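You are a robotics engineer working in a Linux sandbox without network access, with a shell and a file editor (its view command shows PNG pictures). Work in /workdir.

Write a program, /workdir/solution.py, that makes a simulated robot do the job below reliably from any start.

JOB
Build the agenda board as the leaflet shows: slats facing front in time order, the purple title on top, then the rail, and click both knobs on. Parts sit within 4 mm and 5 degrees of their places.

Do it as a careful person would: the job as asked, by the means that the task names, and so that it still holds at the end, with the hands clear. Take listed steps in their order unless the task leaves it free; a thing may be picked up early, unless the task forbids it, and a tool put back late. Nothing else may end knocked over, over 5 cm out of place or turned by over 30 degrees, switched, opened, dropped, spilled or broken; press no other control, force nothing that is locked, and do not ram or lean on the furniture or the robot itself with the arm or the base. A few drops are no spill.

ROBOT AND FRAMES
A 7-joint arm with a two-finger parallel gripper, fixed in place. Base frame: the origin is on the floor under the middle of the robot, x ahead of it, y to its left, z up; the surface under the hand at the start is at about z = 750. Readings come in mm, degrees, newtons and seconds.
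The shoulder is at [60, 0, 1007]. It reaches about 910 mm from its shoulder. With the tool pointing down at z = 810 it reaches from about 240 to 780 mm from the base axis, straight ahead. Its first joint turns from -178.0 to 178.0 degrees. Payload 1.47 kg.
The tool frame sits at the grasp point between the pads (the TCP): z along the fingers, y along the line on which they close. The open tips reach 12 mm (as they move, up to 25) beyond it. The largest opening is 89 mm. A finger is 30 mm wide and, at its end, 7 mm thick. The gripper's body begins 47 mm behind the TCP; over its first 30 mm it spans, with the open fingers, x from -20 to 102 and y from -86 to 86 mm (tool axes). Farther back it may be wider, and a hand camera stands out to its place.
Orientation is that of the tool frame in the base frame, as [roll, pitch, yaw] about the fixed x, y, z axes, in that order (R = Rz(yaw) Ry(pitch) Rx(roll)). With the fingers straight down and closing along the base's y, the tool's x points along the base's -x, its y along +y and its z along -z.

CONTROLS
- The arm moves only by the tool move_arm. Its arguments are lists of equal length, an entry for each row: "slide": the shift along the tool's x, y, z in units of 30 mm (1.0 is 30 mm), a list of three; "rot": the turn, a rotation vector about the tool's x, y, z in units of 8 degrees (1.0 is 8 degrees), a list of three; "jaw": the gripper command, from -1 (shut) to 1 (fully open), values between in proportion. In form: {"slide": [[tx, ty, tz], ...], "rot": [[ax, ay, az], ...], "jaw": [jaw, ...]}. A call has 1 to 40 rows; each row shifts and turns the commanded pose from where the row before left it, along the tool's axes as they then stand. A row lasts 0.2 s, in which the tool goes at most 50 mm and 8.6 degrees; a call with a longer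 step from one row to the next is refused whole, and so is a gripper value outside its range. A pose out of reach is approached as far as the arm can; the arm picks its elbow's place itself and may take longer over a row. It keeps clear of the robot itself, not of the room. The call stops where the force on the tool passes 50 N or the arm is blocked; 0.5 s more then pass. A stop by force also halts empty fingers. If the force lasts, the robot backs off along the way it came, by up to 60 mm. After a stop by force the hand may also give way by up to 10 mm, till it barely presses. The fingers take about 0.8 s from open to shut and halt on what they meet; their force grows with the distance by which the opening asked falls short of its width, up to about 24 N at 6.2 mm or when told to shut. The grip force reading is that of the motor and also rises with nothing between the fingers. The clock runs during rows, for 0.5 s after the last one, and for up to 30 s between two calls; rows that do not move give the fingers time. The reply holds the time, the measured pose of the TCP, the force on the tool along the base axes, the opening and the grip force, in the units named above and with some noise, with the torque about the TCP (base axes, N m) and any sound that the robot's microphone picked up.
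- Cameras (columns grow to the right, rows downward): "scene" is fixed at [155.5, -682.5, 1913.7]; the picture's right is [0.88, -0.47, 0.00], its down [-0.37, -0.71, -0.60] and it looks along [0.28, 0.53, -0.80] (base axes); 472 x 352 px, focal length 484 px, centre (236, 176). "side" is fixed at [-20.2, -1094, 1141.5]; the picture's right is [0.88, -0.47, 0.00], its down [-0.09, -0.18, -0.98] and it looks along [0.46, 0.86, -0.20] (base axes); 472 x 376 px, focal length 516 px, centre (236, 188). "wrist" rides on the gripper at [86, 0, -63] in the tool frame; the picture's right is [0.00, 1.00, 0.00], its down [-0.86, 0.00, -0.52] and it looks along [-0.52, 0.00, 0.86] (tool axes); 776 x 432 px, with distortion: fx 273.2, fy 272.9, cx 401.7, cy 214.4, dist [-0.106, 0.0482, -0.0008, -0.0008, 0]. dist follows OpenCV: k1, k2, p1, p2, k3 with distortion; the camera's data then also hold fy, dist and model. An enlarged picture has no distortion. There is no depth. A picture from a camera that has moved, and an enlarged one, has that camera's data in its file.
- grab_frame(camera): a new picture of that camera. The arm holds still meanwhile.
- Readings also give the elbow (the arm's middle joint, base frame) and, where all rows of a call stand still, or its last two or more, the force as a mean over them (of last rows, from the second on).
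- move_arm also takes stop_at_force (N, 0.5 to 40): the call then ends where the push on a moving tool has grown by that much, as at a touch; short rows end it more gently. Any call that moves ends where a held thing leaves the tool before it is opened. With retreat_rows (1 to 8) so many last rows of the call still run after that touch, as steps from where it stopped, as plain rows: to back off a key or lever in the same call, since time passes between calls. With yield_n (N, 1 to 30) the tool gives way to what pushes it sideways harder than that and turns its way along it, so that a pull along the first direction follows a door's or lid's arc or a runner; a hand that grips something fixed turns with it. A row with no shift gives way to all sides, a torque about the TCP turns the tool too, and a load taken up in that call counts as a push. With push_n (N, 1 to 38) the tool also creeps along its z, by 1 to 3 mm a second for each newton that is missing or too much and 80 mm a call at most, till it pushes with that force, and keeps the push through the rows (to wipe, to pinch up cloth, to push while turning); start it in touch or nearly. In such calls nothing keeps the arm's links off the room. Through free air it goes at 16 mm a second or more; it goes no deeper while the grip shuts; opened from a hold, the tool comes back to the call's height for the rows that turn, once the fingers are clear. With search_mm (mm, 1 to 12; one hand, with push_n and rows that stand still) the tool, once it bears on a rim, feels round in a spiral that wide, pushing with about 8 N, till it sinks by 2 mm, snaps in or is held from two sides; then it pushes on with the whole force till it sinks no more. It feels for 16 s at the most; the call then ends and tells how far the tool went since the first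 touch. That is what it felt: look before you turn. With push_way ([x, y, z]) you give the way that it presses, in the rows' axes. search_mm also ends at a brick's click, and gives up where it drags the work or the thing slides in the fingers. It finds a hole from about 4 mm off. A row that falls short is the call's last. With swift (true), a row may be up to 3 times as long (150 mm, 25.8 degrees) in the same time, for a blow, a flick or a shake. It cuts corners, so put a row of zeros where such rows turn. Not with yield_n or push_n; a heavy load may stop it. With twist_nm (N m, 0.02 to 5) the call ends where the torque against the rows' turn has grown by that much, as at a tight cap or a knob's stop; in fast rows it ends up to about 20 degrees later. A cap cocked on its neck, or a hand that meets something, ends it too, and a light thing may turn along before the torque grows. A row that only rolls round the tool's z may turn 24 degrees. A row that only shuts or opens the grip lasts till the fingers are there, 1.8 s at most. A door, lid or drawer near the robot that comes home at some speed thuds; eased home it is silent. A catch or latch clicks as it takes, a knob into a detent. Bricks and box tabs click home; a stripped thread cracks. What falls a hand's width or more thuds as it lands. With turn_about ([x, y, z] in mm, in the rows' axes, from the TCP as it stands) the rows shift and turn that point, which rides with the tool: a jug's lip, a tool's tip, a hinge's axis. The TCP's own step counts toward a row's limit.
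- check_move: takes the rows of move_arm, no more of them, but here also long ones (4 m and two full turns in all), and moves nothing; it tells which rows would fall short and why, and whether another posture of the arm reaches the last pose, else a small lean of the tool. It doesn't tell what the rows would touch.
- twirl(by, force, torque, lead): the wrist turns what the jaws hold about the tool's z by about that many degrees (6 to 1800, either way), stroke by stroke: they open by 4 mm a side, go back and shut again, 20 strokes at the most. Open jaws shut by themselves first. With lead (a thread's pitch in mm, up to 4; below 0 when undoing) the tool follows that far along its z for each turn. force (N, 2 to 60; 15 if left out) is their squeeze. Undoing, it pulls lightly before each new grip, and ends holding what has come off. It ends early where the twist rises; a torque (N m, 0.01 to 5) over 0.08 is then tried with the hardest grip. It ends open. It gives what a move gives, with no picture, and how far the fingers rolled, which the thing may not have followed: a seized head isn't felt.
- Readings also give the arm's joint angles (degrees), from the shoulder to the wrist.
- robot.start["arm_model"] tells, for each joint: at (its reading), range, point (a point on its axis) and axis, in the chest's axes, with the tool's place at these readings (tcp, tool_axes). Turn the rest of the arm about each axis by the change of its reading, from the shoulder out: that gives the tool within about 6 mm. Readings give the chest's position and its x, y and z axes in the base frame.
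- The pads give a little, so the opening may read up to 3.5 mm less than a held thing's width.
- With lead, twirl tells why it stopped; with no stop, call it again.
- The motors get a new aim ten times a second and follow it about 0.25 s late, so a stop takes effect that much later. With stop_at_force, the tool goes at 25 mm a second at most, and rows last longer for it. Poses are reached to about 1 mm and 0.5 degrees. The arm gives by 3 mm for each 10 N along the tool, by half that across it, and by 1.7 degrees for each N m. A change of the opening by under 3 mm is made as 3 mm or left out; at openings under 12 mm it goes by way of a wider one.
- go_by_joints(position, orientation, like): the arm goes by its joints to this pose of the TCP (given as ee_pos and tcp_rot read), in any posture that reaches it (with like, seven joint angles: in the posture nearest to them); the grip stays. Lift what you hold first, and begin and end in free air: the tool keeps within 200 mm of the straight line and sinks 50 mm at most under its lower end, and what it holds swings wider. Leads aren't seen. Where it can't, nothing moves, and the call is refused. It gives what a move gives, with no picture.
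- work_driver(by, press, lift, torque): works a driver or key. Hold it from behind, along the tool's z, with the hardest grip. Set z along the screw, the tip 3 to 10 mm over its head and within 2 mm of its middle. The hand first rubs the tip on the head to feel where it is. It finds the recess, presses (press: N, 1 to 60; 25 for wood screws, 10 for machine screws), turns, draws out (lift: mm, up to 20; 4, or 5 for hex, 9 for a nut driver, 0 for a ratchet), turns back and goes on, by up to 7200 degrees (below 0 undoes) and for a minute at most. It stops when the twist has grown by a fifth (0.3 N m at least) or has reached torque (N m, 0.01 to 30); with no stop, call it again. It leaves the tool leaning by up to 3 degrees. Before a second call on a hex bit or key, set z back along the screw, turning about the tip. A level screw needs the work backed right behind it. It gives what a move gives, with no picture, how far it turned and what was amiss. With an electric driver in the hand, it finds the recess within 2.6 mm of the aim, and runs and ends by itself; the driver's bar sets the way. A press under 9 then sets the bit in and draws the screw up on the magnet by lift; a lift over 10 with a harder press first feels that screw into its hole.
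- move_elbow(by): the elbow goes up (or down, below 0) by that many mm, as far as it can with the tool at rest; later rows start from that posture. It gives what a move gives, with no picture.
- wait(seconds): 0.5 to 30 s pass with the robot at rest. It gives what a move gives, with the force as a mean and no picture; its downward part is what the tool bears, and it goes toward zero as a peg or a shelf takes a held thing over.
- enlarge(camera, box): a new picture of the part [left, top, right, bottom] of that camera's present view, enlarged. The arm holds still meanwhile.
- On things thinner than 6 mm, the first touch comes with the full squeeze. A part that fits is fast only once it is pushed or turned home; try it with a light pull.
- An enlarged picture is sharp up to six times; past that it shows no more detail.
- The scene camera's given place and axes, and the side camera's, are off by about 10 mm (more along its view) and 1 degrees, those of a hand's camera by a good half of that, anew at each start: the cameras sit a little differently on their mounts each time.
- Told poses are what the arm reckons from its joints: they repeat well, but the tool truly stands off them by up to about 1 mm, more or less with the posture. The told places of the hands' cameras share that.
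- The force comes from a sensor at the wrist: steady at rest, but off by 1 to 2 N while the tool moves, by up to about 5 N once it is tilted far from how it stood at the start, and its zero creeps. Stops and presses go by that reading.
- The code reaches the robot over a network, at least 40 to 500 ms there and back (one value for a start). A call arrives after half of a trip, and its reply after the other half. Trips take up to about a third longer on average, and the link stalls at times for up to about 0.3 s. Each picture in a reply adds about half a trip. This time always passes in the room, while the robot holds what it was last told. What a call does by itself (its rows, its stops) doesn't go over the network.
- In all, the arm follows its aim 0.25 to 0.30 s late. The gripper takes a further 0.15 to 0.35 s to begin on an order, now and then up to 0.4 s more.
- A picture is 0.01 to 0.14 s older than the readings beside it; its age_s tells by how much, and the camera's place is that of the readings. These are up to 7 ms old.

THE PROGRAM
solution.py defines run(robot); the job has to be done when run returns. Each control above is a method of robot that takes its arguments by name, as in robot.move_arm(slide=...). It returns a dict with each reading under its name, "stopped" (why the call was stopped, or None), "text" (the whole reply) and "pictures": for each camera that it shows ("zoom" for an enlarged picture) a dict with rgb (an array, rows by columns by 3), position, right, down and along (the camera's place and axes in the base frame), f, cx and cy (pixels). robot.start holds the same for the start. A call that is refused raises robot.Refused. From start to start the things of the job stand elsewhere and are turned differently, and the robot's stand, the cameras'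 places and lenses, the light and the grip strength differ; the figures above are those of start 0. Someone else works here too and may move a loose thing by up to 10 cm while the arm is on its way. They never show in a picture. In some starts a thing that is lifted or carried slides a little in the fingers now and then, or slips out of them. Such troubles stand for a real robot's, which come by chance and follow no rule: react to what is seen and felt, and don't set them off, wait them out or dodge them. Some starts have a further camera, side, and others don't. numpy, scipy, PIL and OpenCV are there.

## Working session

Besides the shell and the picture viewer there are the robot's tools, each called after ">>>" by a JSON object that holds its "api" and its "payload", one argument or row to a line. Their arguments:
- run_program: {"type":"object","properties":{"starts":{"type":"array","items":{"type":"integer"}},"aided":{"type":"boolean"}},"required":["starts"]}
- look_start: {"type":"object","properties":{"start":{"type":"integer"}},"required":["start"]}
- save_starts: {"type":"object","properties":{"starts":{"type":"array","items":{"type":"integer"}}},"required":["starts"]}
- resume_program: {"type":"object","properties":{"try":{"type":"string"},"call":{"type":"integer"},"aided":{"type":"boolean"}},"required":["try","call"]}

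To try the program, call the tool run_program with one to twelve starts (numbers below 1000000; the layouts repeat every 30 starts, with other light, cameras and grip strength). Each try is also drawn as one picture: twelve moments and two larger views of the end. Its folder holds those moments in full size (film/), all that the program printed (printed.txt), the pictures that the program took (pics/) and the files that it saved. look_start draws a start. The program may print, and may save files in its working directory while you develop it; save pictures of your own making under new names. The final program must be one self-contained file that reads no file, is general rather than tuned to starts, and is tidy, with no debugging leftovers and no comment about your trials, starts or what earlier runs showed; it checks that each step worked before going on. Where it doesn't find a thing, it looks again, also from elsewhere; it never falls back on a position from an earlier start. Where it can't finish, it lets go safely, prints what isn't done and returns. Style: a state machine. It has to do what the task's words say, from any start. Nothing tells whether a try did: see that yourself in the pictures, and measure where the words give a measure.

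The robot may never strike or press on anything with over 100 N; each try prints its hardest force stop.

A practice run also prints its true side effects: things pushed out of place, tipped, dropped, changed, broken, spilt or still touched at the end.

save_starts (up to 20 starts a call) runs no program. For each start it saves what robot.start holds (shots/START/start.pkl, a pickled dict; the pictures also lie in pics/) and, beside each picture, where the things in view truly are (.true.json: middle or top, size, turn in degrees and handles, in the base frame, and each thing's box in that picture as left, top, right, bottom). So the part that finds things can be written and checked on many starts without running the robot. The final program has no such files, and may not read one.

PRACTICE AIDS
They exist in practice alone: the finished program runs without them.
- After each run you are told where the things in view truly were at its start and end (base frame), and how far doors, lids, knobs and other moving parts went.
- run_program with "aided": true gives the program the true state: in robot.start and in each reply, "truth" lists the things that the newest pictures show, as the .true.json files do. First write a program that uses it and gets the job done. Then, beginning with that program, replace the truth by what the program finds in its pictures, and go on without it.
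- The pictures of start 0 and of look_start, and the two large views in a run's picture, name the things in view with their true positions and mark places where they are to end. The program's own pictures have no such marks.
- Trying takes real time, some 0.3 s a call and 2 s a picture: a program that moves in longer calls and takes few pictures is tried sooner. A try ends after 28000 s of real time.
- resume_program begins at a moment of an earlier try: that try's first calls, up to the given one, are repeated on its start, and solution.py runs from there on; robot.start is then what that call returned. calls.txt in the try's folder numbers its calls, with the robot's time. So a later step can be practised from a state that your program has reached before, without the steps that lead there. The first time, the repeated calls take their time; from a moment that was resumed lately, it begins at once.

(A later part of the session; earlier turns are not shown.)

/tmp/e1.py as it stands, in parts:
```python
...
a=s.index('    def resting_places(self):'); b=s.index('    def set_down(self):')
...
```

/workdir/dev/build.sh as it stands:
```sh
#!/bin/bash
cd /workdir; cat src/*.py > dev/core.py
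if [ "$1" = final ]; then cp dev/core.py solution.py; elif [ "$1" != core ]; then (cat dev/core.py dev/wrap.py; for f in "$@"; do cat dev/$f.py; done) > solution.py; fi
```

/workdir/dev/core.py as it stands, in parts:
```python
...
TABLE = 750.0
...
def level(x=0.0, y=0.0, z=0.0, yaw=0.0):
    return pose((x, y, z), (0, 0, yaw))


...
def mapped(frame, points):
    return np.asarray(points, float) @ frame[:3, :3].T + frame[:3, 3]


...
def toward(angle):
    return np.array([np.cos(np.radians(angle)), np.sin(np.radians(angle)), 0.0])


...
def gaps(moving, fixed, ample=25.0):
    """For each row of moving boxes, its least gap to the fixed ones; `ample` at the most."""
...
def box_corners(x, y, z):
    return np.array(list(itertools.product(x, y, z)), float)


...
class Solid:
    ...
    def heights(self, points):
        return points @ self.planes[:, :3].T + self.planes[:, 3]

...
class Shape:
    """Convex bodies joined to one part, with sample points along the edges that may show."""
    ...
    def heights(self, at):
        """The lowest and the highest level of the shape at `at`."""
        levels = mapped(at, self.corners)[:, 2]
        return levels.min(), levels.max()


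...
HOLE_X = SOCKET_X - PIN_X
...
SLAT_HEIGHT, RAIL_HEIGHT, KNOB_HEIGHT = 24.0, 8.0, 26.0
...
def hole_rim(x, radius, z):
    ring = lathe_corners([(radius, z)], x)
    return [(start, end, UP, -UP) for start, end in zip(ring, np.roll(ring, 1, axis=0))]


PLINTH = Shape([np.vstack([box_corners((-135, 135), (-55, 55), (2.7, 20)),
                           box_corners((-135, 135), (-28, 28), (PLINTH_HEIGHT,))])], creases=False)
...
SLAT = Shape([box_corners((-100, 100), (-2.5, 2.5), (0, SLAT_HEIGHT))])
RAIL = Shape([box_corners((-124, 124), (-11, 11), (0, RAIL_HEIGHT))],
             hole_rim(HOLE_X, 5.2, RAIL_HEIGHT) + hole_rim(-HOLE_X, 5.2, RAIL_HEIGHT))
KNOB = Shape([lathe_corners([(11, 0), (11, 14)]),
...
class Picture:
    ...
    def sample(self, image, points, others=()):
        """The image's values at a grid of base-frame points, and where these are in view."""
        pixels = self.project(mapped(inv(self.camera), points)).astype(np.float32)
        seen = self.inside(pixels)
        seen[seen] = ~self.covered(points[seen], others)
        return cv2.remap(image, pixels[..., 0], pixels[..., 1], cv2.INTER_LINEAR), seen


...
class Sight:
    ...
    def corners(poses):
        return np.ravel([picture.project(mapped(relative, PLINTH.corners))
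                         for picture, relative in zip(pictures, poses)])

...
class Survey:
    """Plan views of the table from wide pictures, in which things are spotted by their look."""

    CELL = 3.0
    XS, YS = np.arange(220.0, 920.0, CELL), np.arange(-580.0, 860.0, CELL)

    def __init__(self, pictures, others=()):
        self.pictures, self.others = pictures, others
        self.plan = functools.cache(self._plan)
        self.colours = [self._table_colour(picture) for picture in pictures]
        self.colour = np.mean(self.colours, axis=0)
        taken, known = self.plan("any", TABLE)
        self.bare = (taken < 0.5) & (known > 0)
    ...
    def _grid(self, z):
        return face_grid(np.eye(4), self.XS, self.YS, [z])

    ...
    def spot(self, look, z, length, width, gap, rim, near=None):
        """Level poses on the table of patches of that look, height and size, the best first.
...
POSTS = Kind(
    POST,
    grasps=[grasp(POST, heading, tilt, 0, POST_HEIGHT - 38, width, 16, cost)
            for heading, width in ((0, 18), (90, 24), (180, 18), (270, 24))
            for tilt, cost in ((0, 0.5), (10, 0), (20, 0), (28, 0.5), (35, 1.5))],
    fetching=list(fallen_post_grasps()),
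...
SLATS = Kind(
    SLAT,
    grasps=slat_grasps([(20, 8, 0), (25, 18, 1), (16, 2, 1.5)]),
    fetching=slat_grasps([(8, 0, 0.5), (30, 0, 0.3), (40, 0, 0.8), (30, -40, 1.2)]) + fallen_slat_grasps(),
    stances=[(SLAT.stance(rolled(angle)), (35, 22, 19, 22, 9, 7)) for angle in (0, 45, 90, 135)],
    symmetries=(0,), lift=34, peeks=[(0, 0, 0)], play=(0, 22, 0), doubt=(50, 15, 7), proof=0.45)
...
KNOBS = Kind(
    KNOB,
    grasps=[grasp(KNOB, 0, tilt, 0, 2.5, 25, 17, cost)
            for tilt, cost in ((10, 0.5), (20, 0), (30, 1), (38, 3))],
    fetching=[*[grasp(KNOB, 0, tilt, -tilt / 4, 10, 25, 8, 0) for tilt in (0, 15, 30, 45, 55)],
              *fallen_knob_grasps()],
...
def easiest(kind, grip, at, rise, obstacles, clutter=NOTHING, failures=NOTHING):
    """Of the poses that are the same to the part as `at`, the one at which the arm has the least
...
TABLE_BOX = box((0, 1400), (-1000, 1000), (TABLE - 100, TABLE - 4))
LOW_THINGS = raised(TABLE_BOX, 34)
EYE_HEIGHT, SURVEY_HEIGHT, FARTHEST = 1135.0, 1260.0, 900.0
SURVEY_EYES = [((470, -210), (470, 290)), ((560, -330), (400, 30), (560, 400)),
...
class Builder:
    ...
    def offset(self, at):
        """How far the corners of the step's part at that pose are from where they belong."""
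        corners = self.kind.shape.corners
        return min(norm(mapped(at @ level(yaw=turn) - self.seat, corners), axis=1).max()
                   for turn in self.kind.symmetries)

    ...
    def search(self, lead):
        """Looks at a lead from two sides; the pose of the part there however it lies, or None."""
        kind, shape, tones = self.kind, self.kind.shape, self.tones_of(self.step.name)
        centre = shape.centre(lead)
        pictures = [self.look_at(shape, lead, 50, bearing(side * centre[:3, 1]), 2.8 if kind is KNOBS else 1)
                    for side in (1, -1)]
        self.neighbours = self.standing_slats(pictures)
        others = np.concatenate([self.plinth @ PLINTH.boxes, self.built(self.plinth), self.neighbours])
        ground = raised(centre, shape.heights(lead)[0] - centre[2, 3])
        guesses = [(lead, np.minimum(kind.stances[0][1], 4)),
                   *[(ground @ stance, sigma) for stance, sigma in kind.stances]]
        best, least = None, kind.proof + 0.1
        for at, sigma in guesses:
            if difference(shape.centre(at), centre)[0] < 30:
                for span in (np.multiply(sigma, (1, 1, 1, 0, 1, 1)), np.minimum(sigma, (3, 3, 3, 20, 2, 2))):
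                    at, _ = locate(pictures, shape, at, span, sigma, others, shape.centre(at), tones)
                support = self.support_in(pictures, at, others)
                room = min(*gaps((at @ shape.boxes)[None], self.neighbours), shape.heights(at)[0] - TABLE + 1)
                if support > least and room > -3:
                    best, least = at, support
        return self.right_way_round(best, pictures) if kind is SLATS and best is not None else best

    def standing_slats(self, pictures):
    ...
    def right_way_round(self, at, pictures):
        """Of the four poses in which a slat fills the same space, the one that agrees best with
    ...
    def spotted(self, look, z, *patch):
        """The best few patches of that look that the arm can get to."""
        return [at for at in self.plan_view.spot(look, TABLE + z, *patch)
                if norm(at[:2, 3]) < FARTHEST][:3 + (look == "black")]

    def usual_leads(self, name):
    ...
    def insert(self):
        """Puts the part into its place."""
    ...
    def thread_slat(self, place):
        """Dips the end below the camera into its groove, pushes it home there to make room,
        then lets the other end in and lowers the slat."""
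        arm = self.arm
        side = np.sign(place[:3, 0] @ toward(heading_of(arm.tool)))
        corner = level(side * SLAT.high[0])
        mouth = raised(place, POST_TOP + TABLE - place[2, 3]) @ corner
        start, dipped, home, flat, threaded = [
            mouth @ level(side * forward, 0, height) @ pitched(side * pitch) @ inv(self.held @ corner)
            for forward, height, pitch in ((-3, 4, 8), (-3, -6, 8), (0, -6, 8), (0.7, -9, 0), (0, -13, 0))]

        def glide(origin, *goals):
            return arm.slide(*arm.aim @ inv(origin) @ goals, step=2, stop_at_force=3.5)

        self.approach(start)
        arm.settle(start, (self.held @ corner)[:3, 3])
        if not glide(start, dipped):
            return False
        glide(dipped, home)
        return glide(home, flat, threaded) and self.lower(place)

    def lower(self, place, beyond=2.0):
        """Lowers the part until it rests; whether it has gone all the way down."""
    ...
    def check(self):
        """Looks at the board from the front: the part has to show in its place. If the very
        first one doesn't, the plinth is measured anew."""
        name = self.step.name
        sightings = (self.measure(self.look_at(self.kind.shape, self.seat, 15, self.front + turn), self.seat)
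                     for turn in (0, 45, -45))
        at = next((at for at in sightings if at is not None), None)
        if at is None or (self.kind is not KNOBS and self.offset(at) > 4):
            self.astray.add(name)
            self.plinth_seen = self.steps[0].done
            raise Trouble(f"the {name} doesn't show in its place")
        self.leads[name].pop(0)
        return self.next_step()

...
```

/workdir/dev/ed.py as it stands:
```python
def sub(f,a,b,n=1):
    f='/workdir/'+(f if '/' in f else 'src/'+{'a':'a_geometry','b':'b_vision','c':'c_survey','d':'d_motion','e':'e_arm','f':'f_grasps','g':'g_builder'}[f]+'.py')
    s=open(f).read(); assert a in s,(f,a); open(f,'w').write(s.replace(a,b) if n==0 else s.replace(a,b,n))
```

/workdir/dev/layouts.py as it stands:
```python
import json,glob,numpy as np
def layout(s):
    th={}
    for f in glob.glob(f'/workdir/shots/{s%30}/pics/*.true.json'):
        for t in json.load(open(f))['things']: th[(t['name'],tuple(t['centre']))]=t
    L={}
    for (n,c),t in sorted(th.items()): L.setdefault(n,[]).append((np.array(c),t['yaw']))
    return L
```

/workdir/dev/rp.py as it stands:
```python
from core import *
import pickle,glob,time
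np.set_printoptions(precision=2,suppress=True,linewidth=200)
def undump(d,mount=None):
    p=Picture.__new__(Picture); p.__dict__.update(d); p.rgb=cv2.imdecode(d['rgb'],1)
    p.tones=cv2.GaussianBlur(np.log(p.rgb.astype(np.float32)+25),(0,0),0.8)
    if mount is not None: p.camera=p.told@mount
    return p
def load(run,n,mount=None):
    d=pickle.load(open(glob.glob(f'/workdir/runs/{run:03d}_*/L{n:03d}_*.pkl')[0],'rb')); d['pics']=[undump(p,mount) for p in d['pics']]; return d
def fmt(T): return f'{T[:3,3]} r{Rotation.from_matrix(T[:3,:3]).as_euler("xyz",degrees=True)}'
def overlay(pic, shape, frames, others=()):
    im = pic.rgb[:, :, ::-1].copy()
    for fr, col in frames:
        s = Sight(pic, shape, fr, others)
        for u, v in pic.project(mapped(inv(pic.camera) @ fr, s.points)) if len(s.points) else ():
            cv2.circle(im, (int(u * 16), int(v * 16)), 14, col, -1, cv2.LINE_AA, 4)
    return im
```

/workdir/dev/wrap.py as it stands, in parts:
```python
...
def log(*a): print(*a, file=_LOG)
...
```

```bash
cd /workdir/dev; python3 - <<'EOF'
import glob,re
for kind in ('POST','SLAT','KNOB'):
  n=0;k=0
  for run in sorted(glob.glob('/workdir/runs/042_*')+glob.glob('/workdir/runs/035_*')):
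    blocks=open(run+'/log.txt').read().split('\n== ')
    for b in blocks:
        st=b.split()[0]; nm=b.split()[1]
        if st not in('GAUGE','INSERT','RELEASE'): continue
        if (kind=='POST')!=(nm=='post') or (kind=='KNOB')!=(nm=='knob') or nm=='rail': continue
        f=re.findall(r'(L\d+)_%s sup ([\d.]+) d \[([^]]*)\] r \[([^]]*)\]'%kind,b)
        if not f: continue
        n+=1
        if len(f)>=3:
            s=[float(x[1]) for x in f[:3]]
            if max(s[1:])>s[0]+0.08:
                k+=1; print(run[-3:],st,nm,f[0][0],s,[round(float(v),1) for v in f[1][2].split()],round(float(f[1][3].split()[1]),1))
  print(kind,n,k)
EOF
```

```text
145 INSERT post L025 [0.66, 0.81, 0.61] [0.4, 0.3, 4.0] -0.2
141 GAUGE post L021 [0.63, 0.84, 0.63] [-0.6, 0.5, 32.3] -0.5
POST 144 2
141 GAUGE teal L210 [0.5, 0.66, 0.64] [-0.0, -0.1, 1.8] -0.0
141 GAUGE teal L239 [0.68, 0.68, 1.0] [0.0, 1.5, 0.3] -0.0
144 GAUGE green L094 [0.52, 1.0, 0.52] [-0.0, -0.0, 3.6] -0.0
144 GAUGE purple L152 [0.38, 1.0, 0.42] [0.0, 1.1, 15.9] 0.0
148 GAUGE red L068 [0.21, 1.0, 0.21] [0.0, 0.1, 15.4] -0.0
153 INSERT green L050 [0.78, 0.82, 0.97] [0.0, -0.2, 0.2] -0.0
156 GAUGE red L066 [0.38, 1.0, 0.38] [0.0, -0.5, 16.2] -0.0
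160 GAUGE blue L031 [0.79, 0.83, 0.9] [0.0, -0.8, 0.4] 0.0
SLAT 373 8
134 GAUGE knob L102 [0.73, 0.86, 0.66] [-0.0, -0.3, 3.3] 0.0
134 GAUGE knob L116 [0.7, 0.83, 0.69] [0.0, -0.1, 2.2] -0.0
134 INSERT knob L119 [0.52, 0.61, 0.71] [-0.0, -0.4, -5.8] 0.0
139 GAUGE knob L095 [0.76, 0.87, 0.76] [0.0, 0.6, 6.4] -0.0
140 GAUGE knob L133 [0.58, 0.7, 0.66] [-0.0, -0.4, 1.3] 0.0
144 INSERT knob L190 [0.6, 0.73, 0.87] [-0.0, 0.4, -1.2] 0.0
145 GAUGE knob L098 [0.7, 0.81, 0.73] [-0.0, 0.7, -0.2] -0.0
145 INSERT knob L101 [0.75, 0.85, 0.79] [-0.0, -0.1, -0.8] -0.0
145 GAUGE knob L110 [0.75, 0.85, 0.77] [0.0, 0.5, 3.2] -0.0
147 GAUGE knob L092 [0.76, 0.91, 0.76] [0.0, -0.5, -0.4] 0.0
147 GAUGE knob L102 [0.7, 0.87, 0.74] [-0.0, -0.1, -0.4] 0.0
150 GAUGE knob L103 [0.71, 0.81, 0.79] [0.0, -0.0, -0.1] 0.0
150 INSERT knob L106 [0.73, 0.86, 0.89] [-0.0, 0.1, -1.0] 0.0
151 INSERT knob L138 [0.69, 0.8, 0.8] [0.0, 0.5, -1.0] -0.0
152 GAUGE knob L101 [0.67, 0.77, 0.67] [0.0, 0.2, -1.2] -0.0
152 INSERT knob L104 [0.69, 0.77, 0.69] [-0.0, 0.2, -0.7] 0.0
153 GAUGE knob L111 [0.64, 0.81, 0.73] [0.0, 0.4, -1.0] -0.0
154 GAUGE knob L100 [0.62, 0.83, 0.64] [0.0, 1.0, -0.8] 0.0
156 GAUGE knob L098 [0.68, 0.84, 0.71] [0.0, -0.3, -0.6] -0.0
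156 INSERT knob L113 [0.7, 0.82, 0.73] [0.0, -0.2, -0.4] -0.0
158 GAUGE knob L113 [0.62, 0.77, 0.7] [0.0, -0.1, -0.4] -0.0
158 INSERT knob L116 [0.73, 0.84, 0.71] [0.0, 0.3, 4.5] 0.0
160 GAUGE knob L299 [0.55, 0.65, 0.55] [0.0, -0.7, -1.0] 0.0
160 GAUGE knob L394 [0.62, 0.75, 0.52] [-0.0, -0.8, 0.6] 0.0
KNOB 91 24
```

```bash
cd /workdir/dev; cat ed.py; python3 - <<'EOF'
from core import *
for g in KNOBS.grasps+KNOBS.fetching[:5]:
    best=0
    for r in range(700,1000,2):
        for az in (-20,):
            at=level(*(r*toward(az))[:2],TABLE)
            if easiest(KNOBS,g,at,KNOBS.lift,TABLE_BOX[None])[1]<np.inf: best=r
    print(g.tilt,best)
EOF
cat t11.py | head -70
```

```text
def sub(f,a,b,n=1):
    f='/workdir/'+(f if '/' in f else 'src/'+{'a':'a_geometry','b':'b_vision','c':'c_survey','d':'d_motion','e':'e_arm','f':'f_grasps','g':'g_builder'}[f]+'.py')
    s=open(f).read(); assert a in s,(f,a); open(f,'w').write(s.replace(a,b) if n==0 else s.replace(a,b,n))
10 812
20 850
30 882
38 902
0 768
15 836
30 890
45 928
55 940
# dry run of the state machine with a fake robot and true poses
from core import *
import core, pickle, sys, time
from layouts import layout
np.set_printoptions(precision=0,suppress=True,linewidth=200)
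class Fake:
    class Refused(Exception): pass
    def __init__(s,n):
        s.start=pickle.load(open(f'/workdir/shots/{n}/start.pkl','rb')); s.T=aimed(s.start['ee_pos'],180,0); s.w=89; s.worst=99; s.rows=0
        s.T[:3,:3]=Rotation.from_euler('xyz',s.start['tcp_rot'],degrees=True).as_matrix()
    def rep(s): return {'ee_pos':s.T[:3,3],'tcp_rot':Rotation.from_matrix(s.T[:3,:3]).as_euler('xyz',degrees=True),'width':s.w,'contact_force':[0,0,0],'elbow':posture(s.T)[1],'joint angles':[0]*7,'stopped':None,'text':'','heard':'snap'}
    def move_arm(s,slide,rot,jaw,**k):
        for a,b in zip(slide,rot):
            assert norm(a)*30<=50 and norm(b)*8<=8.6
            s.T=s.T@pose(np.array(a)*30,np.array(b)*8); s.rows+=1
            sp=spare_reach(s.T[None])
            if sp<s.worst and s.b.state!='SURVEY': s.worst=sp; s.where=(s.b.state,s.b.step and s.b.step.name,s.T[:3,3].round(),round(float(stretch(s.T))))
            if s.b.state=='DRAG' and k.get('stop_at_force')==3 and s.T[2,3]<s.b.touch[2,3]+6: return {**s.rep(),'stopped':'force'}
        s.w=(jaw[-1]+1)/2*89
        if s.w<1 and s.b.move: s.w=s.b.move.grasp.width
        return s.rep()
    def go_by_joints(s,position,orientation,like):
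        s.T=pose(position); s.T[:3,:3]=Rotation.from_euler('xyz',orientation,degrees=True).as_matrix(); return s.rep()
class PV:
    def __init__(s,pts): s.pts=pts
    def clutter(s,near): return NOTHING
    def clearance(s,p):
        from scipy.spatial import cKDTree
        return cKDTree(s.pts).query(p[...,:2])[0]-5
class B(Builder):
    def survey(s):
        L=s.L; P=lambda n,z:[level(c[0],c[1],z,y) for c,y in L[n]]
        s.plinth=P('agenda plinth',750)[0]; s.plinth_seen=True; s.steps=leaflet_steps(s.plinth)
        s.leads={'post':P('grooved post',756),'rail':P('top rail',764),'knob':P('black knob',750),**{c:P(c+' slat',756) for c in SLAT_HUES}}
        pts=np.vstack([mapped(a,KINDS[n].shape.points) for n,v in s.leads.items() for a in v]+[mapped(s.plinth,PLINTH.points)]+[mapped(a,box_corners((-30,0,30),(-30,0,30),(0,))) for a in s.leads['post']])
        s.plan_view=PV(pts[:,:2]); s.table_edge=max(485,pts[:,1].max()+40)
        s.arm.close_picture=lambda *a:type('P',(),dict(camera=np.eye(4)))(); s.arm.unfold(NEUTRAL); return State.FIND
    def measure(s,p,g,*a): return g
    def examine(s,lead): s.look_at(s.kind.shape,lead,35,azimuth(lead[:3,3])+180); return lead
    def measure_held(s,*a,**k): pass
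    def align(s): return s.move.place
    def plan(s):
        r=super().plan(); m=s.move
        if m is None: return r
        g=m.grasp
        t=np.array([raised(g.tipped(m.source),h)@g.frame for h in (0,s.kind.lift)])
        if not m.direct or spare_reach(t)<6 or abs(g.lean)>4: s.notes.append(f"{s.step.name}{'' if m.direct else '*'}(t{np.degrees(np.arccos(-g.frame[2,2])):.0f} o{norm(g.frame[:2,3]):.0f} l{g.lean} sp{spare_reach(t):.0f})")
        return r
    def best_resting_place(s):
        t=time.time(); r=super().best_resting_place(); s.notes.append(f'@{r[:3,3]}z{r[2,2]:.0f} {time.time()-t:.1f}s'); return r
    def best_drag(s,at):
        t=time.time(); a,b=super().best_drag(at); s.touch=a
        s.notes.append(f'drag {b[:2,3]} t{np.degrees(np.arccos(-a[2,2])):.0f} {time.time()-t:.1f}s' if a is not None else 'nodrag'); return a,b
    def clutter_around(s,at): return NOTHING
    def measure_spread(s): pass
    def plinth_in_view(s): return s.plinth
    def orient(s):
        for w in (s.plinth,s.plinth@level(yaw=180)):
            s.look_at(PLINTH,w,12,bearing(-w[:3,1]),2.6); e=mapped(inv(w)@s.arm.tool,s.arm.lens[:3,3]); s.notes.append(f'eye{e} f{unit(e+(0,55,0))[1]:.2f}')
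        s.front_known=True; return State.FIND
    def search(s,lead):
        for side in (1,-1): s.look_at(s.kind.shape,lead,50,bearing(side*s.kind.shape.centre(lead)[:3,1]))
        return lead
for st in State:
    if st is not State.DONE:
        def w(f,n):
            def g(s): s.state=n; return f(s)
            return g
        setattr(B,st.name.lower(),w(getattr(B,st.name.lower()),st.name))
core.print=lambda *a:B.cur.notes.append('!'+a[0]) if 'built' not in a[0] else None
```

```bash
cd /workdir/dev; python3 - <<'EOF'
from ed import sub
sub('a','''RAIL = Shape([box_corners((-124, 124), (-11, 11), (0, RAIL_HEIGHT))],
             hole_rim(HOLE_X, 5.2, RAIL_HEIGHT) + hole_rim(-HOLE_X, 5.2, RAIL_HEIGHT))''',
'''RAIL = Shape([box_corners((-123.75, 123.75), (-10.75, 10.75), (0, RAIL_HEIGHT))],    # halfway up its bevel
             hole_rim(HOLE_X, 5.35, RAIL_HEIGHT) + hole_rim(-HOLE_X, 5.35, RAIL_HEIGHT))''')
sub('g','''        return glide(home, flat, threaded) and self.lower(place)''',
'''        glide(home, flat, threaded)
        return (arm.tool @ self.held)[2, 3] < mouth[2, 3] - 7.5 and self.lower(place)''')
sub('g','''        at = next((at for at in sightings if at is not None), None)
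        if at is None or (self.kind is not KNOBS and self.offset(at) > 4):
''','''        if not any(at is not None and (self.kind is KNOBS or self.offset(at) < 4) for at in sightings):
''')
sub('g','1135.0, 1260.0, 900.0','1135.0, 1260.0, 950.0')
sub('c','np.arange(220.0, 920.0, CELL)','np.arange(220.0, 975.0, CELL)')
sub('g','''        """The best few patches of that look that the arm can get to."""
        return [at for at in self.plan_view.spot(look, TABLE + z, *patch)
                if norm(at[:2, 3]) < FARTHEST][:3 + (look == "black")]
''','''        """The best few patches of that look that the arm can get to. Black ones on the plinth are
        only its corners."""
        found = [at for at in self.plan_view.spot(look, TABLE + z, *patch) if norm(at[:2, 3]) < FARTHEST]
        return [at for at in found if not self.over_plinth(at)][:4] if look == "black" else found[:3]
''')
sub('g','''                room = min(*gaps((at @ shape.boxes)[None], self.neighbours), shape.heights(at)[0] - TABLE + 1)
                if support > least and room > -3:
                    best, least = at, support
        return self.right_way_round(best, pictures) if kind is SLATS and best is not None else best
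''','''                if support > least and self.has_room(at):
                    best, least = at, support
        return self.right_way_round(best, pictures) if kind is SLATS and best is not None else best

    def has_room(self, at):
        """Whether the step's part can lie at that pose; only a post may reach into the plinth."""
        shape = self.kind.shape
        over_plinth = PLINTH.solids[0].heights(mapped(inv(self.plinth) @ at, shape.points)).max(axis=1).min()
        return (gaps((at @ shape.boxes)[None], self.neighbours)[0] > -3 and shape.heights(at)[0] > TABLE - 4
                and (over_plinth > -5 or self.kind is POSTS))
''')
EOF
./build.sh; awk 'length>110' core.py; cd /workdir; python3 - <<'EOF'
import sys; sys.path.insert(0,'dev')
from rp import *
pics=[undump(p) for p in pickle.load(open('runs/042_start154/survey3.pkl','rb'))]
s=Survey(pics); print(s.edge)
ims=[p.sample(p.rgb,s._grid(TABLE))[0][::-1,::-1,::-1] for p in pics[:3]]
cv2.imwrite('tmp/a.png',np.hstack(ims+[np.dstack([np.uint8(s.bare[::-1,::-1]*255)]*3)][:0]))
print([tuple(a[:2,3]) for a in s.spot('black',765,17,17,12,14)][:6])
EOF
```

```text
587.0
[(np.float64(865.0), np.float64(-313.0)), (np.float64(664.0), np.float64(-367.0)), (np.float64(853.0), np.float64(-292.0)), (np.float64(775.0), np.float64(-373.0)), (np.float64(790.0), np.float64(-544.0)), (np.float64(715.0), np.float64(161.0))]
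```

View /workdir/tmp/a.png

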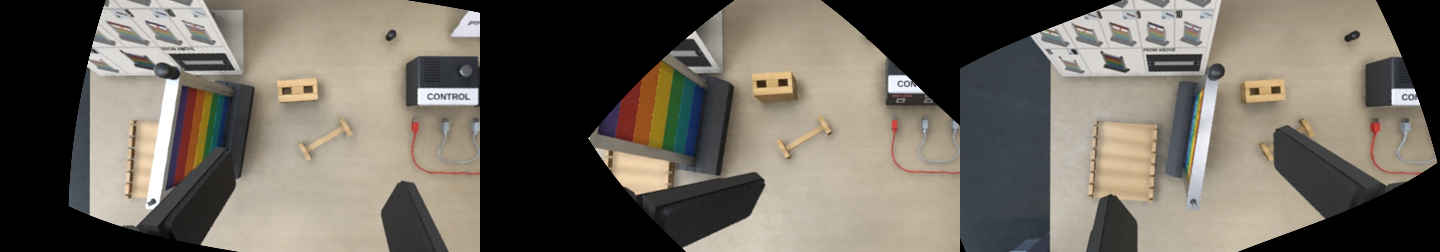

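>>> {"api": "run_program", "payload": {
  "starts": [154,151,160,161,162,163,164,165,166,167,168,169]
}}

```text
start 154: the program ran to its end; ended at 558 s after 341 calls; force stops 0; side effects: none; picture: runs/043_start154/film.png
truly, at the start (base frame, mm): agenda plinth middle [586.0, 166.0, 768.0], turned 171.0 degrees; grooved post middle [696.0, -10.0, 864.0], turned -86.0 degrees; grooved post middle [700.0, -70.0, 864.0], turned 94.0 degrees; blue slat middle [492.0, 364.0, 768.0], turned -94.0 degrees; teal slat middle [594.0, 357.0, 768.0], turned -94.0 degrees; green slat middle [425.0, 368.0, 768.0], turned -94.0 degrees; yellow slat middle [526.0, 361.0, 768.0], turned -94.0 degrees; orange slat middle [391.0, 370.0, 768.0], turned -94.0 degrees; red slat middle [560.0, 359.0, 768.0], turned -94.0 degrees; purple slat middle [458.0, 366.0, 768.0], turned -94.0 degrees; top rail middle [558.0, -119.0, 768.0], turned -59.0 degrees; black knob middle [762.0, -184.0, 763.0], turned 96.0 degrees; black knob middle [768.0, -293.0, 763.0], turned 69.0 degrees; slat rack middle [492.0, 364.0, 757.0], turned -94.0 degrees
truly, at the end (base frame, mm): agenda plinth middle [586.0, 166.0, 768.0], turned 171.0 degrees; grooved post middle [481.0, 182.0, 866.0], turned -9.0 degrees; grooved post middle [691.0, 150.0, 866.0], turned 171.0 degrees; blue slat middle [586.0, 166.0, 798.0], turned 171.0 degrees; teal slat middle [587.0, 166.0, 822.0], turned 171.0 degrees; green slat middle [586.0, 166.0, 846.0], turned 171.0 degrees; yellow slat middle [587.0, 166.0, 870.0], turned 171.0 degrees; orange slat middle [586.0, 166.0, 894.0], turned 171.0 degrees; red slat middle [587.0, 166.0, 918.0], turned 171.0 degrees; purple slat middle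 [587.0, 166.0, 942.0], turned 171.0 degrees; top rail middle [585.0, 166.0, 959.0], turned -9.0 degrees; black knob middle [477.0, 183.0, 976.0], turned 102.0 degrees; black knob middle [695.0, 149.0, 976.0], turned 61.0 degrees; slat rack middle [492.0, 364.0, 757.0], turned -94.0 degrees
PICK: the knob is no longer there
FIND: the knob was not found
The agenda board is built.

start 151: the program ran to its end; ended at 672 s after 349 calls; force stops 0; side effects: none; picture: runs/043_start151/film.png
truly, at the start (base frame, mm): agenda plinth middle [528.0, 186.0, 768.0], turned 175.0 degrees; grooved post middle [723.0, -6.0, 864.0], turned -123.0 degrees; grooved post middle [690.0, -56.0, 864.0], turned 57.0 degrees; blue slat middle [534.0, 413.0, 768.0], turned -58.0 degrees; teal slat middle [620.0, 467.0, 768.0], turned -58.0 degrees; green slat middle [477.0, 377.0, 768.0], turned -58.0 degrees; yellow slat middle [563.0, 431.0, 768.0], turned -58.0 degrees; orange slat middle [448.0, 359.0, 768.0], turned -58.0 degrees; red slat middle [592.0, 449.0, 768.0], turned -58.0 degrees; purple slat middle [505.0, 395.0, 768.0], turned -58.0 degrees; top rail middle [495.0, -158.0, 768.0], turned -108.0 degrees; black knob middle [593.0, -48.0, 763.0], turned 88.0 degrees; black knob middle [777.0, -173.0, 763.0], turned 104.0 degrees
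truly, at the end (base frame, mm): agenda plinth middle [528.0, 186.0, 768.0], turned 175.0 degrees; grooved post middle [634.0, 177.0, 866.0], turned 175.0 degrees; grooved post middle [422.0, 195.0, 866.0], turned -5.0 degrees; blue slat middle [528.0, 186.0, 798.0], turned 175.0 degrees; teal slat middle [528.0, 186.0, 822.0], turned 175.0 degrees; green slat middle [529.0, 186.0, 846.0], turned 175.0 degrees; yellow slat middle [528.0, 186.0, 870.0], turned 175.0 degrees; orange slat middle [529.0, 186.0, 894.0], turned 175.0 degrees; red slat middle [529.0, 186.0, 918.0], turned 175.0 degrees; purple slat middle [529.0, 186.0, 942.0], turned 175.0 degrees; top rail middle [528.0, 186.0, 959.0], turned -5.0 degrees; black knob middle [638.0, 176.0, 976.0], turned 80.0 degrees; black knob middle [418.0, 195.0, 976.0], turned 114.0 degrees; slat rack middle [535.0, 414.0, 757.0], turned -58.0 degrees
The agenda board is built.

start 160: the program ran to its end; ended at 729 s after 402 calls; force stops 0; side effects: none; picture: runs/043_start160/film.png
truly, at the start (base frame, mm): agenda plinth middle [567.0, 171.0, 768.0], turned 3.0 degrees; grooved post middle [778.0, -58.0, 864.0], turned -114.0 degrees; grooved post middle [753.0, -113.0, 864.0], turned 66.0 degrees; blue slat middle [571.0, 354.0, 768.0], turned -91.0 degrees; teal slat middle [673.0, 353.0, 768.0], turned -91.0 degrees; green slat middle [503.0, 355.0, 768.0], turned -91.0 degrees; yellow slat middle [605.0, 354.0, 768.0], turned -91.0 degrees; orange slat middle [469.0, 356.0, 768.0], turned -91.0 degrees; red slat middle [639.0, 353.0, 768.0], turned -91.0 degrees; purple slat middle [537.0, 355.0, 768.0], turned -91.0 degrees; top rail middle [559.0, -197.0, 768.0], turned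 -86.0 degrees; black knob middle [725.0, -221.0, 763.0], turned 114.0 degrees; black knob middle [642.0, -305.0, 763.0], turned 113.0 degrees; rail rest middle [559.0, -197.0, 757.0], turned -86.0 degrees
truly, at the end (base frame, mm): agenda plinth middle [567.0, 171.0, 768.0], turned 3.0 degrees; grooved post middle [461.0, 166.0, 866.0], turned 3.0 degrees; grooved post middle [673.0, 176.0, 866.0], turned -177.0 degrees; blue slat middle [566.0, 172.0, 798.0], turned 3.0 degrees; teal slat middle [567.0, 171.0, 822.0], turned 2.0 degrees; green slat middle [568.0, 171.0, 846.0], turned 3.0 degrees; yellow slat middle [568.0, 171.0, 870.0], turned 3.0 degrees; orange slat middle [567.0, 172.0, 894.0], turned 2.0 degrees; red slat middle [567.0, 172.0, 918.0], turned 3.0 degrees; purple slat middle [567.0, 171.0, 942.0], turned 3.0 degrees; top rail middle [566.0, 171.0, 959.0], turned 2.0 degrees; black knob middle [677.0, 176.0, 976.0], turned 132.0 degrees; black knob middle [457.0, 166.0, 976.0], turned 145.0 degrees; rail rest middle [559.0, -197.0, 757.0], turned -86.0 degrees; slat rack middle [572.0, 354.0, 757.0], turned -91.0 degrees
GAUGE: the teal slipped out
GAUGE: the green slipped out
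The agenda board is built.

start 161: the program ran to its end; ended at 597 s after 319 calls; force stops 0; side effects: none; picture: runs/043_start161/film.png
truly, at the start (base frame, mm): agenda plinth middle [580.0, 23.0, 768.0], turned 179.0 degrees; grooved post middle [621.0, -119.0, 864.0], turned -70.0 degrees; grooved post middle [642.0, -175.0, 864.0], turned 110.0 degrees; blue slat middle [621.0, 351.0, 768.0], turned -92.0 degrees; teal slat middle [723.0, 347.0, 768.0], turned -92.0 degrees; green slat middle [553.0, 353.0, 768.0], turned -92.0 degrees; yellow slat middle [655.0, 349.0, 768.0], turned -92.0 degrees; orange slat middle [519.0, 354.0, 768.0], turned -92.0 degrees; red slat middle [689.0, 348.0, 768.0], turned -92.0 degrees; purple slat middle [587.0, 352.0, 768.0], turned -92.0 degrees; top rail middle [430.0, -265.0, 768.0], turned -103.0 degrees; black knob middle [611.0, -304.0, 763.0], turned 98.0 degrees; black knob middle [602.0, -400.0, 763.0], turned 126.0 degrees; slat rack middle [621.0, 351.0, 757.0], turned -92.0 degrees
truly, at the end (base frame, mm): agenda plinth middle [580.0, 23.0, 768.0], turned 179.0 degrees; grooved post middle [474.0, 25.0, 866.0], turned -1.0 degrees; grooved post middle [686.0, 21.0, 866.0], turned 179.0 degrees; blue slat middle [580.0, 24.0, 798.0], turned 179.0 degrees; teal slat middle [580.0, 23.0, 822.0], turned 179.0 degrees; green slat middle [580.0, 23.0, 846.0], turned 179.0 degrees; yellow slat middle [580.0, 23.0, 870.0], turned 179.0 degrees; orange slat middle [580.0, 23.0, 894.0], turned 179.0 degrees; red slat middle [580.0, 23.0, 918.0], turned 179.0 degrees; purple slat middle [580.0, 23.0, 942.0], turned 179.0 degrees; top rail middle [579.0, 23.0, 959.0], turned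 -1.0 degrees; black knob middle [690.0, 21.0, 976.0], turned 127.0 degrees; black knob middle [470.0, 25.0, 976.0], turned 154.0 degrees; post block middle [632.0, -147.0, 768.0], turned -70.0 degrees
The agenda board is built.

start 162: the program ran to its end; ended at 771 s after 373 calls; force stops 0; side effects: none; picture: runs/043_start162/film.png
truly, at the start (base frame, mm): agenda plinth middle [584.0, 53.0, 768.0], turned 146.0 degrees; grooved post middle [816.0, -168.0, 864.0], turned -124.0 degrees; grooved post middle [782.0, -217.0, 864.0], turned 56.0 degrees; blue slat middle [614.0, 303.0, 768.0], turned -88.0 degrees; teal slat middle [716.0, 306.0, 768.0], turned -88.0 degrees; green slat middle [546.0, 301.0, 768.0], turned -88.0 degrees; yellow slat middle [648.0, 304.0, 768.0], turned -88.0 degrees; orange slat middle [512.0, 300.0, 768.0], turned -88.0 degrees; red slat middle [682.0, 305.0, 768.0], turned -88.0 degrees; purple slat middle [580.0, 302.0, 768.0], turned -88.0 degrees; top rail middle [489.0, -212.0, 768.0], turned -97.0 degrees; black knob middle [589.0, -253.0, 763.0], turned 86.0 degrees; black knob middle [665.0, -393.0, 763.0], turned 1.0 degrees; slat rack middle [614.0, 303.0, 757.0], turned -88.0 degrees
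truly, at the end (base frame, mm): agenda plinth middle [584.0, 53.0, 768.0], turned 146.0 degrees; grooved post middle [496.0, 112.0, 866.0], turned -34.0 degrees; grooved post middle [673.0, -6.0, 866.0], turned 146.0 degrees; blue slat middle [584.0, 54.0, 798.0], turned 146.0 degrees; teal slat middle [585.0, 53.0, 822.0], turned 146.0 degrees; green slat middle [584.0, 53.0, 846.0], turned 146.0 degrees; yellow slat middle [585.0, 53.0, 870.0], turned 146.0 degrees; orange slat middle [585.0, 53.0, 894.0], turned 146.0 degrees; red slat middle [585.0, 53.0, 918.0], turned 146.0 degrees; purple slat middle [584.0, 53.0, 942.0], turned 146.0 degrees; top rail middle [584.0, 54.0, 959.0], turned -34.0 degrees; black knob middle [676.0, -8.0, 976.0], turned 83.0 degrees; black knob middle [493.0, 114.0, 976.0], turned -3.0 degrees; slat rack middle [610.0, 303.0, 757.0], turned -89.0 degrees
GAUGE: the green slipped out
GAUGE: the purple slipped out
The agenda board is built.

start 163: the program ran to its end; ended at 763 s after 380 calls; force stops 0; side effects: none; picture: runs/043_start163/film.png
truly, at the start (base frame, mm): agenda plinth middle [634.0, 167.0, 768.0], turned -39.0 degrees; grooved post middle [649.0, -26.0, 864.0], turned -107.0 degrees; grooved post middle [631.0, -83.0, 864.0], turned 73.0 degrees; blue slat middle [546.0, 420.0, 768.0], turned -87.0 degrees; teal slat middle [648.0, 425.0, 768.0], turned -87.0 degrees; green slat middle [478.0, 417.0, 768.0], turned -87.0 degrees; yellow slat middle [580.0, 422.0, 768.0], turned -87.0 degrees; orange slat middle [444.0, 415.0, 768.0], turned -87.0 degrees; red slat middle [614.0, 423.0, 768.0], turned -87.0 degrees; purple slat middle [512.0, 418.0, 768.0], turned -87.0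 degrees; top rail middle [460.0, -145.0, 768.0], turned -107.0 degrees; black knob middle [611.0, -197.0, 763.0], turned -71.0 degrees; black knob middle [715.0, -262.0, 763.0], turned 156.0 degrees; rail rest middle [460.0, -145.0, 757.0], turned -107.0 degrees; post block middle [640.0, -55.0, 768.0], turned -107.0 degrees
truly, at the end (base frame, mm): agenda plinth middle [634.0, 167.0, 768.0], turned -39.0 degrees; grooved post middle [717.0, 101.0, 866.0], turned 141.0 degrees; grooved post middle [551.0, 234.0, 866.0], turned -39.0 degrees; blue slat middle [634.0, 168.0, 798.0], turned -39.0 degrees; teal slat middle [635.0, 167.0, 822.0], turned -39.0 degrees; green slat middle [635.0, 167.0, 846.0], turned -39.0 degrees; yellow slat middle [634.0, 168.0, 870.0], turned -39.0 degrees; orange slat middle [635.0, 167.0, 894.0], turned -39.0 degrees; red slat middle [634.0, 167.0, 918.0], turned -39.0 degrees; purple slat middle [635.0, 167.0, 942.0], turned -39.0 degrees; top rail middle [634.0, 167.0, 959.0], turned -39.0 degrees; black knob middle [720.0, 99.0, 976.0], turned -95.0 degrees; black knob middle [547.0, 237.0, 976.0], turned 132.0 degrees; post block middle [640.0, -55.0, 768.0], turned -107.0 degrees; slat rack middle [549.0, 420.0, 757.0], turned -88.0 degrees; rail rest middle [460.0, -145.0, 757.0], turned -107.0 degrees
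GAUGE: the green slipped out
GAUGE: the green slipped out
The agenda board is built.

start 164: the program ran to its end; ended at 680 s after 358 calls; force stops 0; side effects: none; picture: runs/043_start164/film.png
truly, at the start (base frame, mm): agenda plinth middle [507.0, 232.0, 768.0], turned 61.0 degrees; grooved post middle [720.0, 11.0, 864.0], turned -84.0 degrees; grooved post middle [726.0, -49.0, 864.0], turned 96.0 degrees; blue slat middle [492.0, 528.0, 768.0], turned -88.0 degrees; teal slat middle [594.0, 532.0, 768.0], turned -88.0 degrees; green slat middle [424.0, 525.0, 768.0], turned -88.0 degrees; yellow slat middle [526.0, 529.0, 768.0], turned -88.0 degrees; orange slat middle [390.0, 523.0, 768.0], turned -88.0 degrees; red slat middle [560.0, 531.0, 768.0], turned -88.0 degrees; purple slat middle [458.0, 526.0, 768.0], turned -88.0 degrees; top rail middle [559.0, -107.0, 768.0], turned -93.0 degrees; black knob middle [695.0, -120.0, 763.0], turned -66.0 degrees; black knob middle [691.0, -213.0, 763.0], turned 100.0 degrees; rail rest middle [559.0, -107.0, 757.0], turned -93.0 degrees; post block middle [723.0, -19.0, 768.0], turned -84.0 degrees
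truly, at the end (base frame, mm): agenda plinth middle [507.0, 232.0, 768.0], turned 61.0 degrees; grooved post middle [456.0, 139.0, 866.0], turned 61.0 degrees; grooved post middle [558.0, 325.0, 866.0], turned -119.0 degrees; blue slat middle [507.0, 232.0, 798.0], turned 61.0 degrees; teal slat middle [508.0, 233.0, 822.0], turned 61.0 degrees; green slat middle [507.0, 232.0, 846.0], turned 61.0 degrees; yellow slat middle [507.0, 232.0, 870.0], turned 61.0 degrees; orange slat middle [508.0, 233.0, 894.0], turned 61.0 degrees; red slat middle [507.0, 233.0, 918.0], turned 61.0 degrees; purple slat middle [507.0, 233.0, 942.0], turned 61.0 degrees; top rail middle [507.0, 232.0, 959.0], turned 61.0 degrees; black knob middle [454.0, 135.0, 976.0], turned 23.0 degrees; black knob middle [560.0, 329.0, 976.0], turned -139.0 degrees; rail rest middle [559.0, -107.0, 757.0], turned -93.0 degrees; post block middle [723.0, -19.0, 768.0], turned -84.0 degrees
PICK: the knob is no longer there
FIND: the knob was not found
The agenda board is built.

start 165: the program ran to its end; ended at 616 s after 337 calls; force stops 0; side effects: none; picture: runs/043_start165/film.png
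truly, at the start (base frame, mm): agenda plinth middle [475.0, 38.0, 768.0], turned -175.0 degrees; grooved post middle [683.0, -101.0, 864.0], turned -104.0 degrees; grooved post middle [668.0, -159.0, 864.0], turned 76.0 degrees; blue slat middle [644.0, 282.0, 768.0], turned -97.0 degrees; teal slat middle [745.0, 270.0, 768.0], turned -97.0 degrees; green slat middle [576.0, 289.0, 768.0], turned -97.0 degrees; yellow slat middle [678.0, 278.0, 768.0], turned -97.0 degrees; orange slat middle [543.0, 293.0, 768.0], turned -97.0 degrees; red slat middle [711.0, 274.0, 768.0], turned -97.0 degrees; purple slat middle [610.0, 286.0, 768.0], turned -97.0 degrees; top rail middle [527.0, -316.0, 768.0], turned -102.0 degrees; black knob middle [740.0, -289.0, 763.0], turned 72.0 degrees; black knob middle [624.0, -251.0, 763.0], turned 102.0 degrees; slat rack middle [644.0, 282.0, 757.0], turned -97.0 degrees
truly, at the end (base frame, mm): agenda plinth middle [475.0, 38.0, 768.0], turned -175.0 degrees; grooved post middle [580.0, 48.0, 866.0], turned -175.0 degrees; grooved post middle [369.0, 29.0, 866.0], turned 5.0 degrees; blue slat middle [475.0, 39.0, 798.0], turned -175.0 degrees; teal slat middle [475.0, 38.0, 822.0], turned -175.0 degrees; green slat middle [475.0, 39.0, 846.0], turned -175.0 degrees; yellow slat middle [476.0, 39.0, 870.0], turned -175.0 degrees; orange slat middle [475.0, 39.0, 894.0], turned -175.0 degrees; red slat middle [476.0, 39.0, 918.0], turned -175.0 degrees; purple slat middle [476.0, 39.0, 942.0], turned -175.0 degrees; top rail middle [474.0, 38.0, 959.0], turned 5.0 degrees; black knob middle [585.0, 48.0, 976.0], turned 107.0 degrees; black knob middle [365.0, 29.0, 976.0], turned 123.0 degrees
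GAUGE: the green slipped out
The agenda board is built.

start 166: the program ran to its end; ended at 641 s after 393 calls; force stops 0; side effects: none; picture: runs/043_start166/film.png
truly, at the start (base frame, mm): agenda plinth middle [481.0, -1.0, 768.0], turned 4.0 degrees; grooved post middle [709.0, -272.0, 864.0], turned -129.0 degrees; grooved post middle [671.0, -319.0, 864.0], turned 51.0 degrees; blue slat middle [608.0, 244.0, 768.0], turned -103.0 degrees; teal slat middle [707.0, 220.0, 768.0], turned -103.0 degrees; green slat middle [542.0, 259.0, 768.0], turned -103.0 degrees; yellow slat middle [641.0, 236.0, 768.0], turned -103.0 degrees; orange slat middle [508.0, 267.0, 768.0], turned -103.0 degrees; red slat middle [674.0, 228.0, 768.0], turned -103.0 degrees; purple slat middle [575.0, 251.0, 768.0], turned -103.0 degrees; top rail middle [407.0, -289.0, 768.0], turned -119.0 degrees; black knob middle [657.0, -425.0, 763.0], turned -45.0 degrees; black knob middle [557.0, -431.0, 763.0], turned 103.0 degrees; slat rack middle [608.0, 244.0, 757.0], turned -103.0 degrees; rail rest middle [407.0, -289.0, 757.0], turned -119.0 degrees
truly, at the end (base frame, mm): agenda plinth middle [481.0, -1.0, 768.0], turned 4.0 degrees; grooved post middle [375.0, -9.0, 866.0], turned 4.0 degrees; grooved post middle [587.0, 7.0, 866.0], turned -176.0 degrees; blue slat middle [482.0, 0.0, 798.0], turned 4.0 degrees; teal slat middle [482.0, -1.0, 822.0], turned 4.0 degrees; green slat middle [482.0, -1.0, 846.0], turned 4.0 degrees; yellow slat middle [481.0, -1.0, 870.0], turned 4.0 degrees; orange slat middle [481.0, 0.0, 894.0], turned 4.0 degrees; red slat middle [481.0, -1.0, 918.0], turned 4.0 degrees; purple slat middle [481.0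, 0.0, 942.0], turned 4.0 degrees; top rail middle [480.0, -1.0, 959.0], turned 4.0 degrees; black knob middle [371.0, -9.0, 976.0], turned -22.0 degrees; black knob middle [591.0, 7.0, 976.0], turned 167.0 degrees; rail rest middle [407.0, -289.0, 757.0], turned -119.0 degrees
PICK: the knob is no longer there
FIND: the knob was not found
The agenda board is built.

start 167: the program ran to its end; ended at 544 s after 329 calls; force stops 0; side effects: none; picture: runs/043_start167/film.png
truly, at the start (base frame, mm): agenda plinth middle [503.0, 157.0, 768.0], turned -172.0 degrees; grooved post middle [613.0, -106.0, 864.0], turned -91.0 degrees; grooved post middle [612.0, -166.0, 864.0], turned 89.0 degrees; blue slat middle [600.0, 416.0, 768.0], turned -55.0 degrees; teal slat middle [684.0, 475.0, 768.0], turned -55.0 degrees; green slat middle [544.0, 377.0, 768.0], turned -55.0 degrees; yellow slat middle [628.0, 436.0, 768.0], turned -55.0 degrees; orange slat middle [516.0, 358.0, 768.0], turned -55.0 degrees; red slat middle [656.0, 455.0, 768.0], turned -55.0 degrees; purple slat middle [572.0, 397.0, 768.0], turned -55.0 degrees; top rail middle [518.0, -88.0, 768.0], turned -81.0 degrees; black knob middle [677.0, -75.0, 763.0], turned 79.0 degrees; black knob middle [684.0, -227.0, 763.0], turned 26.0 degrees; rail rest middle [518.0, -88.0, 757.0], turned -81.0 degrees; post block middle [612.0, -136.0, 768.0], turned -91.0 degrees; red plug middle [598.0, -385.0, 756.0], turned -90.0 degrees
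truly, at the end (base frame, mm): agenda plinth middle [503.0, 157.0, 768.0], turned -172.0 degrees; grooved post middle [398.0, 142.0, 866.0], turned 8.0 degrees; grooved post middle [608.0, 172.0, 866.0], turned -172.0 degrees; blue slat middle [502.0, 157.0, 798.0], turned -172.0 degrees; teal slat middle [504.0, 157.0, 822.0], turned -172.0 degrees; green slat middle [503.0, 157.0, 846.0], turned -172.0 degrees; yellow slat middle [503.0, 157.0, 870.0], turned -172.0 degrees; orange slat middle [503.0, 157.0, 894.0], turned -172.0 degrees; red slat middle [503.0, 157.0, 918.0], turned -172.0 degrees; purple slat middle [503.0, 157.0, 942.0], turned -172.0 degrees; top rail middle [502.0, 157.0, 959.0], turned 8.0 degrees; black knob middle [394.0, 142.0, 976.0], turned 57.0 degrees; black knob middle [612.0, 173.0, 976.0], turned 49.0 degrees
The agenda board is built.

start 168: the program ran to its end; ended at 615 s after 357 calls; force stops 0; side effects: none; picture: runs/043_start168/film.png
truly, at the start (base frame, mm): agenda plinth middle [616.0, 261.0, 768.0], turned -12.0 degrees; grooved post middle [749.0, 10.0, 864.0], turned -85.0 degrees; grooved post middle [755.0, -50.0, 864.0], turned 95.0 degrees; blue slat middle [500.0, 484.0, 768.0], turned -84.0 degrees; teal slat middle [601.0, 494.0, 768.0], turned -84.0 degrees; green slat middle [432.0, 478.0, 768.0], turned -84.0 degrees; yellow slat middle [533.0, 488.0, 768.0], turned -84.0 degrees; orange slat middle [398.0, 474.0, 768.0], turned -84.0 degrees; red slat middle [567.0, 491.0, 768.0], turned -84.0 degrees; purple slat middle [466.0, 481.0, 768.0], turned -84.0 degrees; top rail middle [483.0, -17.0, 768.0], turned -74.0 degrees; black knob middle [580.0, -8.0, 763.0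], turned 122.0 degrees; black knob middle [543.0, -195.0, 763.0], turned 124.0 degrees
truly, at the end (base frame, mm): agenda plinth middle [616.0, 261.0, 768.0], turned -12.0 degrees; grooved post middle [512.0, 282.0, 866.0], turned -12.0 degrees; grooved post middle [720.0, 239.0, 866.0], turned 168.0 degrees; blue slat middle [616.0, 261.0, 798.0], turned -12.0 degrees; teal slat middle [616.0, 261.0, 822.0], turned -12.0 degrees; green slat middle [617.0, 260.0, 846.0], turned -12.0 degrees; yellow slat middle [617.0, 261.0, 870.0], turned -12.0 degrees; orange slat middle [616.0, 261.0, 894.0], turned -12.0 degrees; red slat middle [617.0, 260.0, 918.0], turned -12.0 degrees; purple slat middle [616.0, 260.0, 942.0], turned -12.0 degrees; top rail middle [616.0, 261.0, 959.0], turned -12.0 degrees; black knob middle [724.0, 238.0, 976.0], turned 110.0 degrees; black knob middle [508.0, 283.0, 976.0], turned 126.0 degrees; rail rest middle [483.0, -17.0, 757.0], turned -74.0 degrees; slat rack middle [501.0, 484.0, 757.0], turned -84.0 degrees; post block middle [752.0, -20.0, 768.0], turned -85.0 degrees
The agenda board is built.

start 169: the program ran to its end; ended at 553 s after 332 calls; force stops 0; side effects: none; picture: runs/043_start169/film.png
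truly, at the start (base frame, mm): agenda plinth middle [545.0, 36.0, 768.0], turned -5.0 degrees; grooved post middle [739.0, -172.0, 864.0], turned -118.0 degrees; grooved post middle [710.0, -225.0, 864.0], turned 62.0 degrees; blue slat middle [549.0, 307.0, 768.0], turned -107.0 degrees; teal slat middle [646.0, 277.0, 768.0], turned -107.0 degrees; green slat middle [484.0, 327.0, 768.0], turned -107.0 degrees; yellow slat middle [581.0, 297.0, 768.0], turned -107.0 degrees; orange slat middle [451.0, 337.0, 768.0], turned -107.0 degrees; red slat middle [614.0, 287.0, 768.0], turned -107.0 degrees; purple slat middle [516.0, 317.0, 768.0], turned -107.0 degrees; top rail middle [514.0, -294.0, 768.0], turned -64.0 degrees; black knob middle [614.0, -249.0, 763.0], turned 21.0 degrees; black knob middle [780.0, -349.0, 763.0], turned 60.0 degrees
truly, at the end (base frame, mm): agenda plinth middle [545.0, 36.0, 768.0], turned -5.0 degrees; grooved post middle [440.0, 46.0, 866.0], turned -5.0 degrees; grooved post middle [651.0, 26.0, 866.0], turned 174.0 degrees; blue slat middle [545.0, 36.0, 798.0], turned -5.0 degrees; teal slat middle [546.0, 36.0, 822.0], turned -5.0 degrees; green slat middle [546.0, 36.0, 846.0], turned -5.0 degrees; yellow slat middle [546.0, 36.0, 870.0], turned -5.0 degrees; orange slat middle [546.0, 36.0, 894.0], turned -5.0 degrees; red slat middle [546.0, 36.0, 918.0], turned -6.0 degrees; purple slat middle [546.0, 36.0, 942.0], turned -5.0 degrees; top rail middle [544.0, 36.0, 959.0], turned -6.0 degrees; black knob middle [436.0, 46.0, 976.0], turned 45.0 degrees; black knob middle [655.0, 26.0, 976.0], turned 84.0 degrees; rail rest middle [514.0, -294.0, 757.0], turned -64.0 degrees
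The agenda board is built.
```

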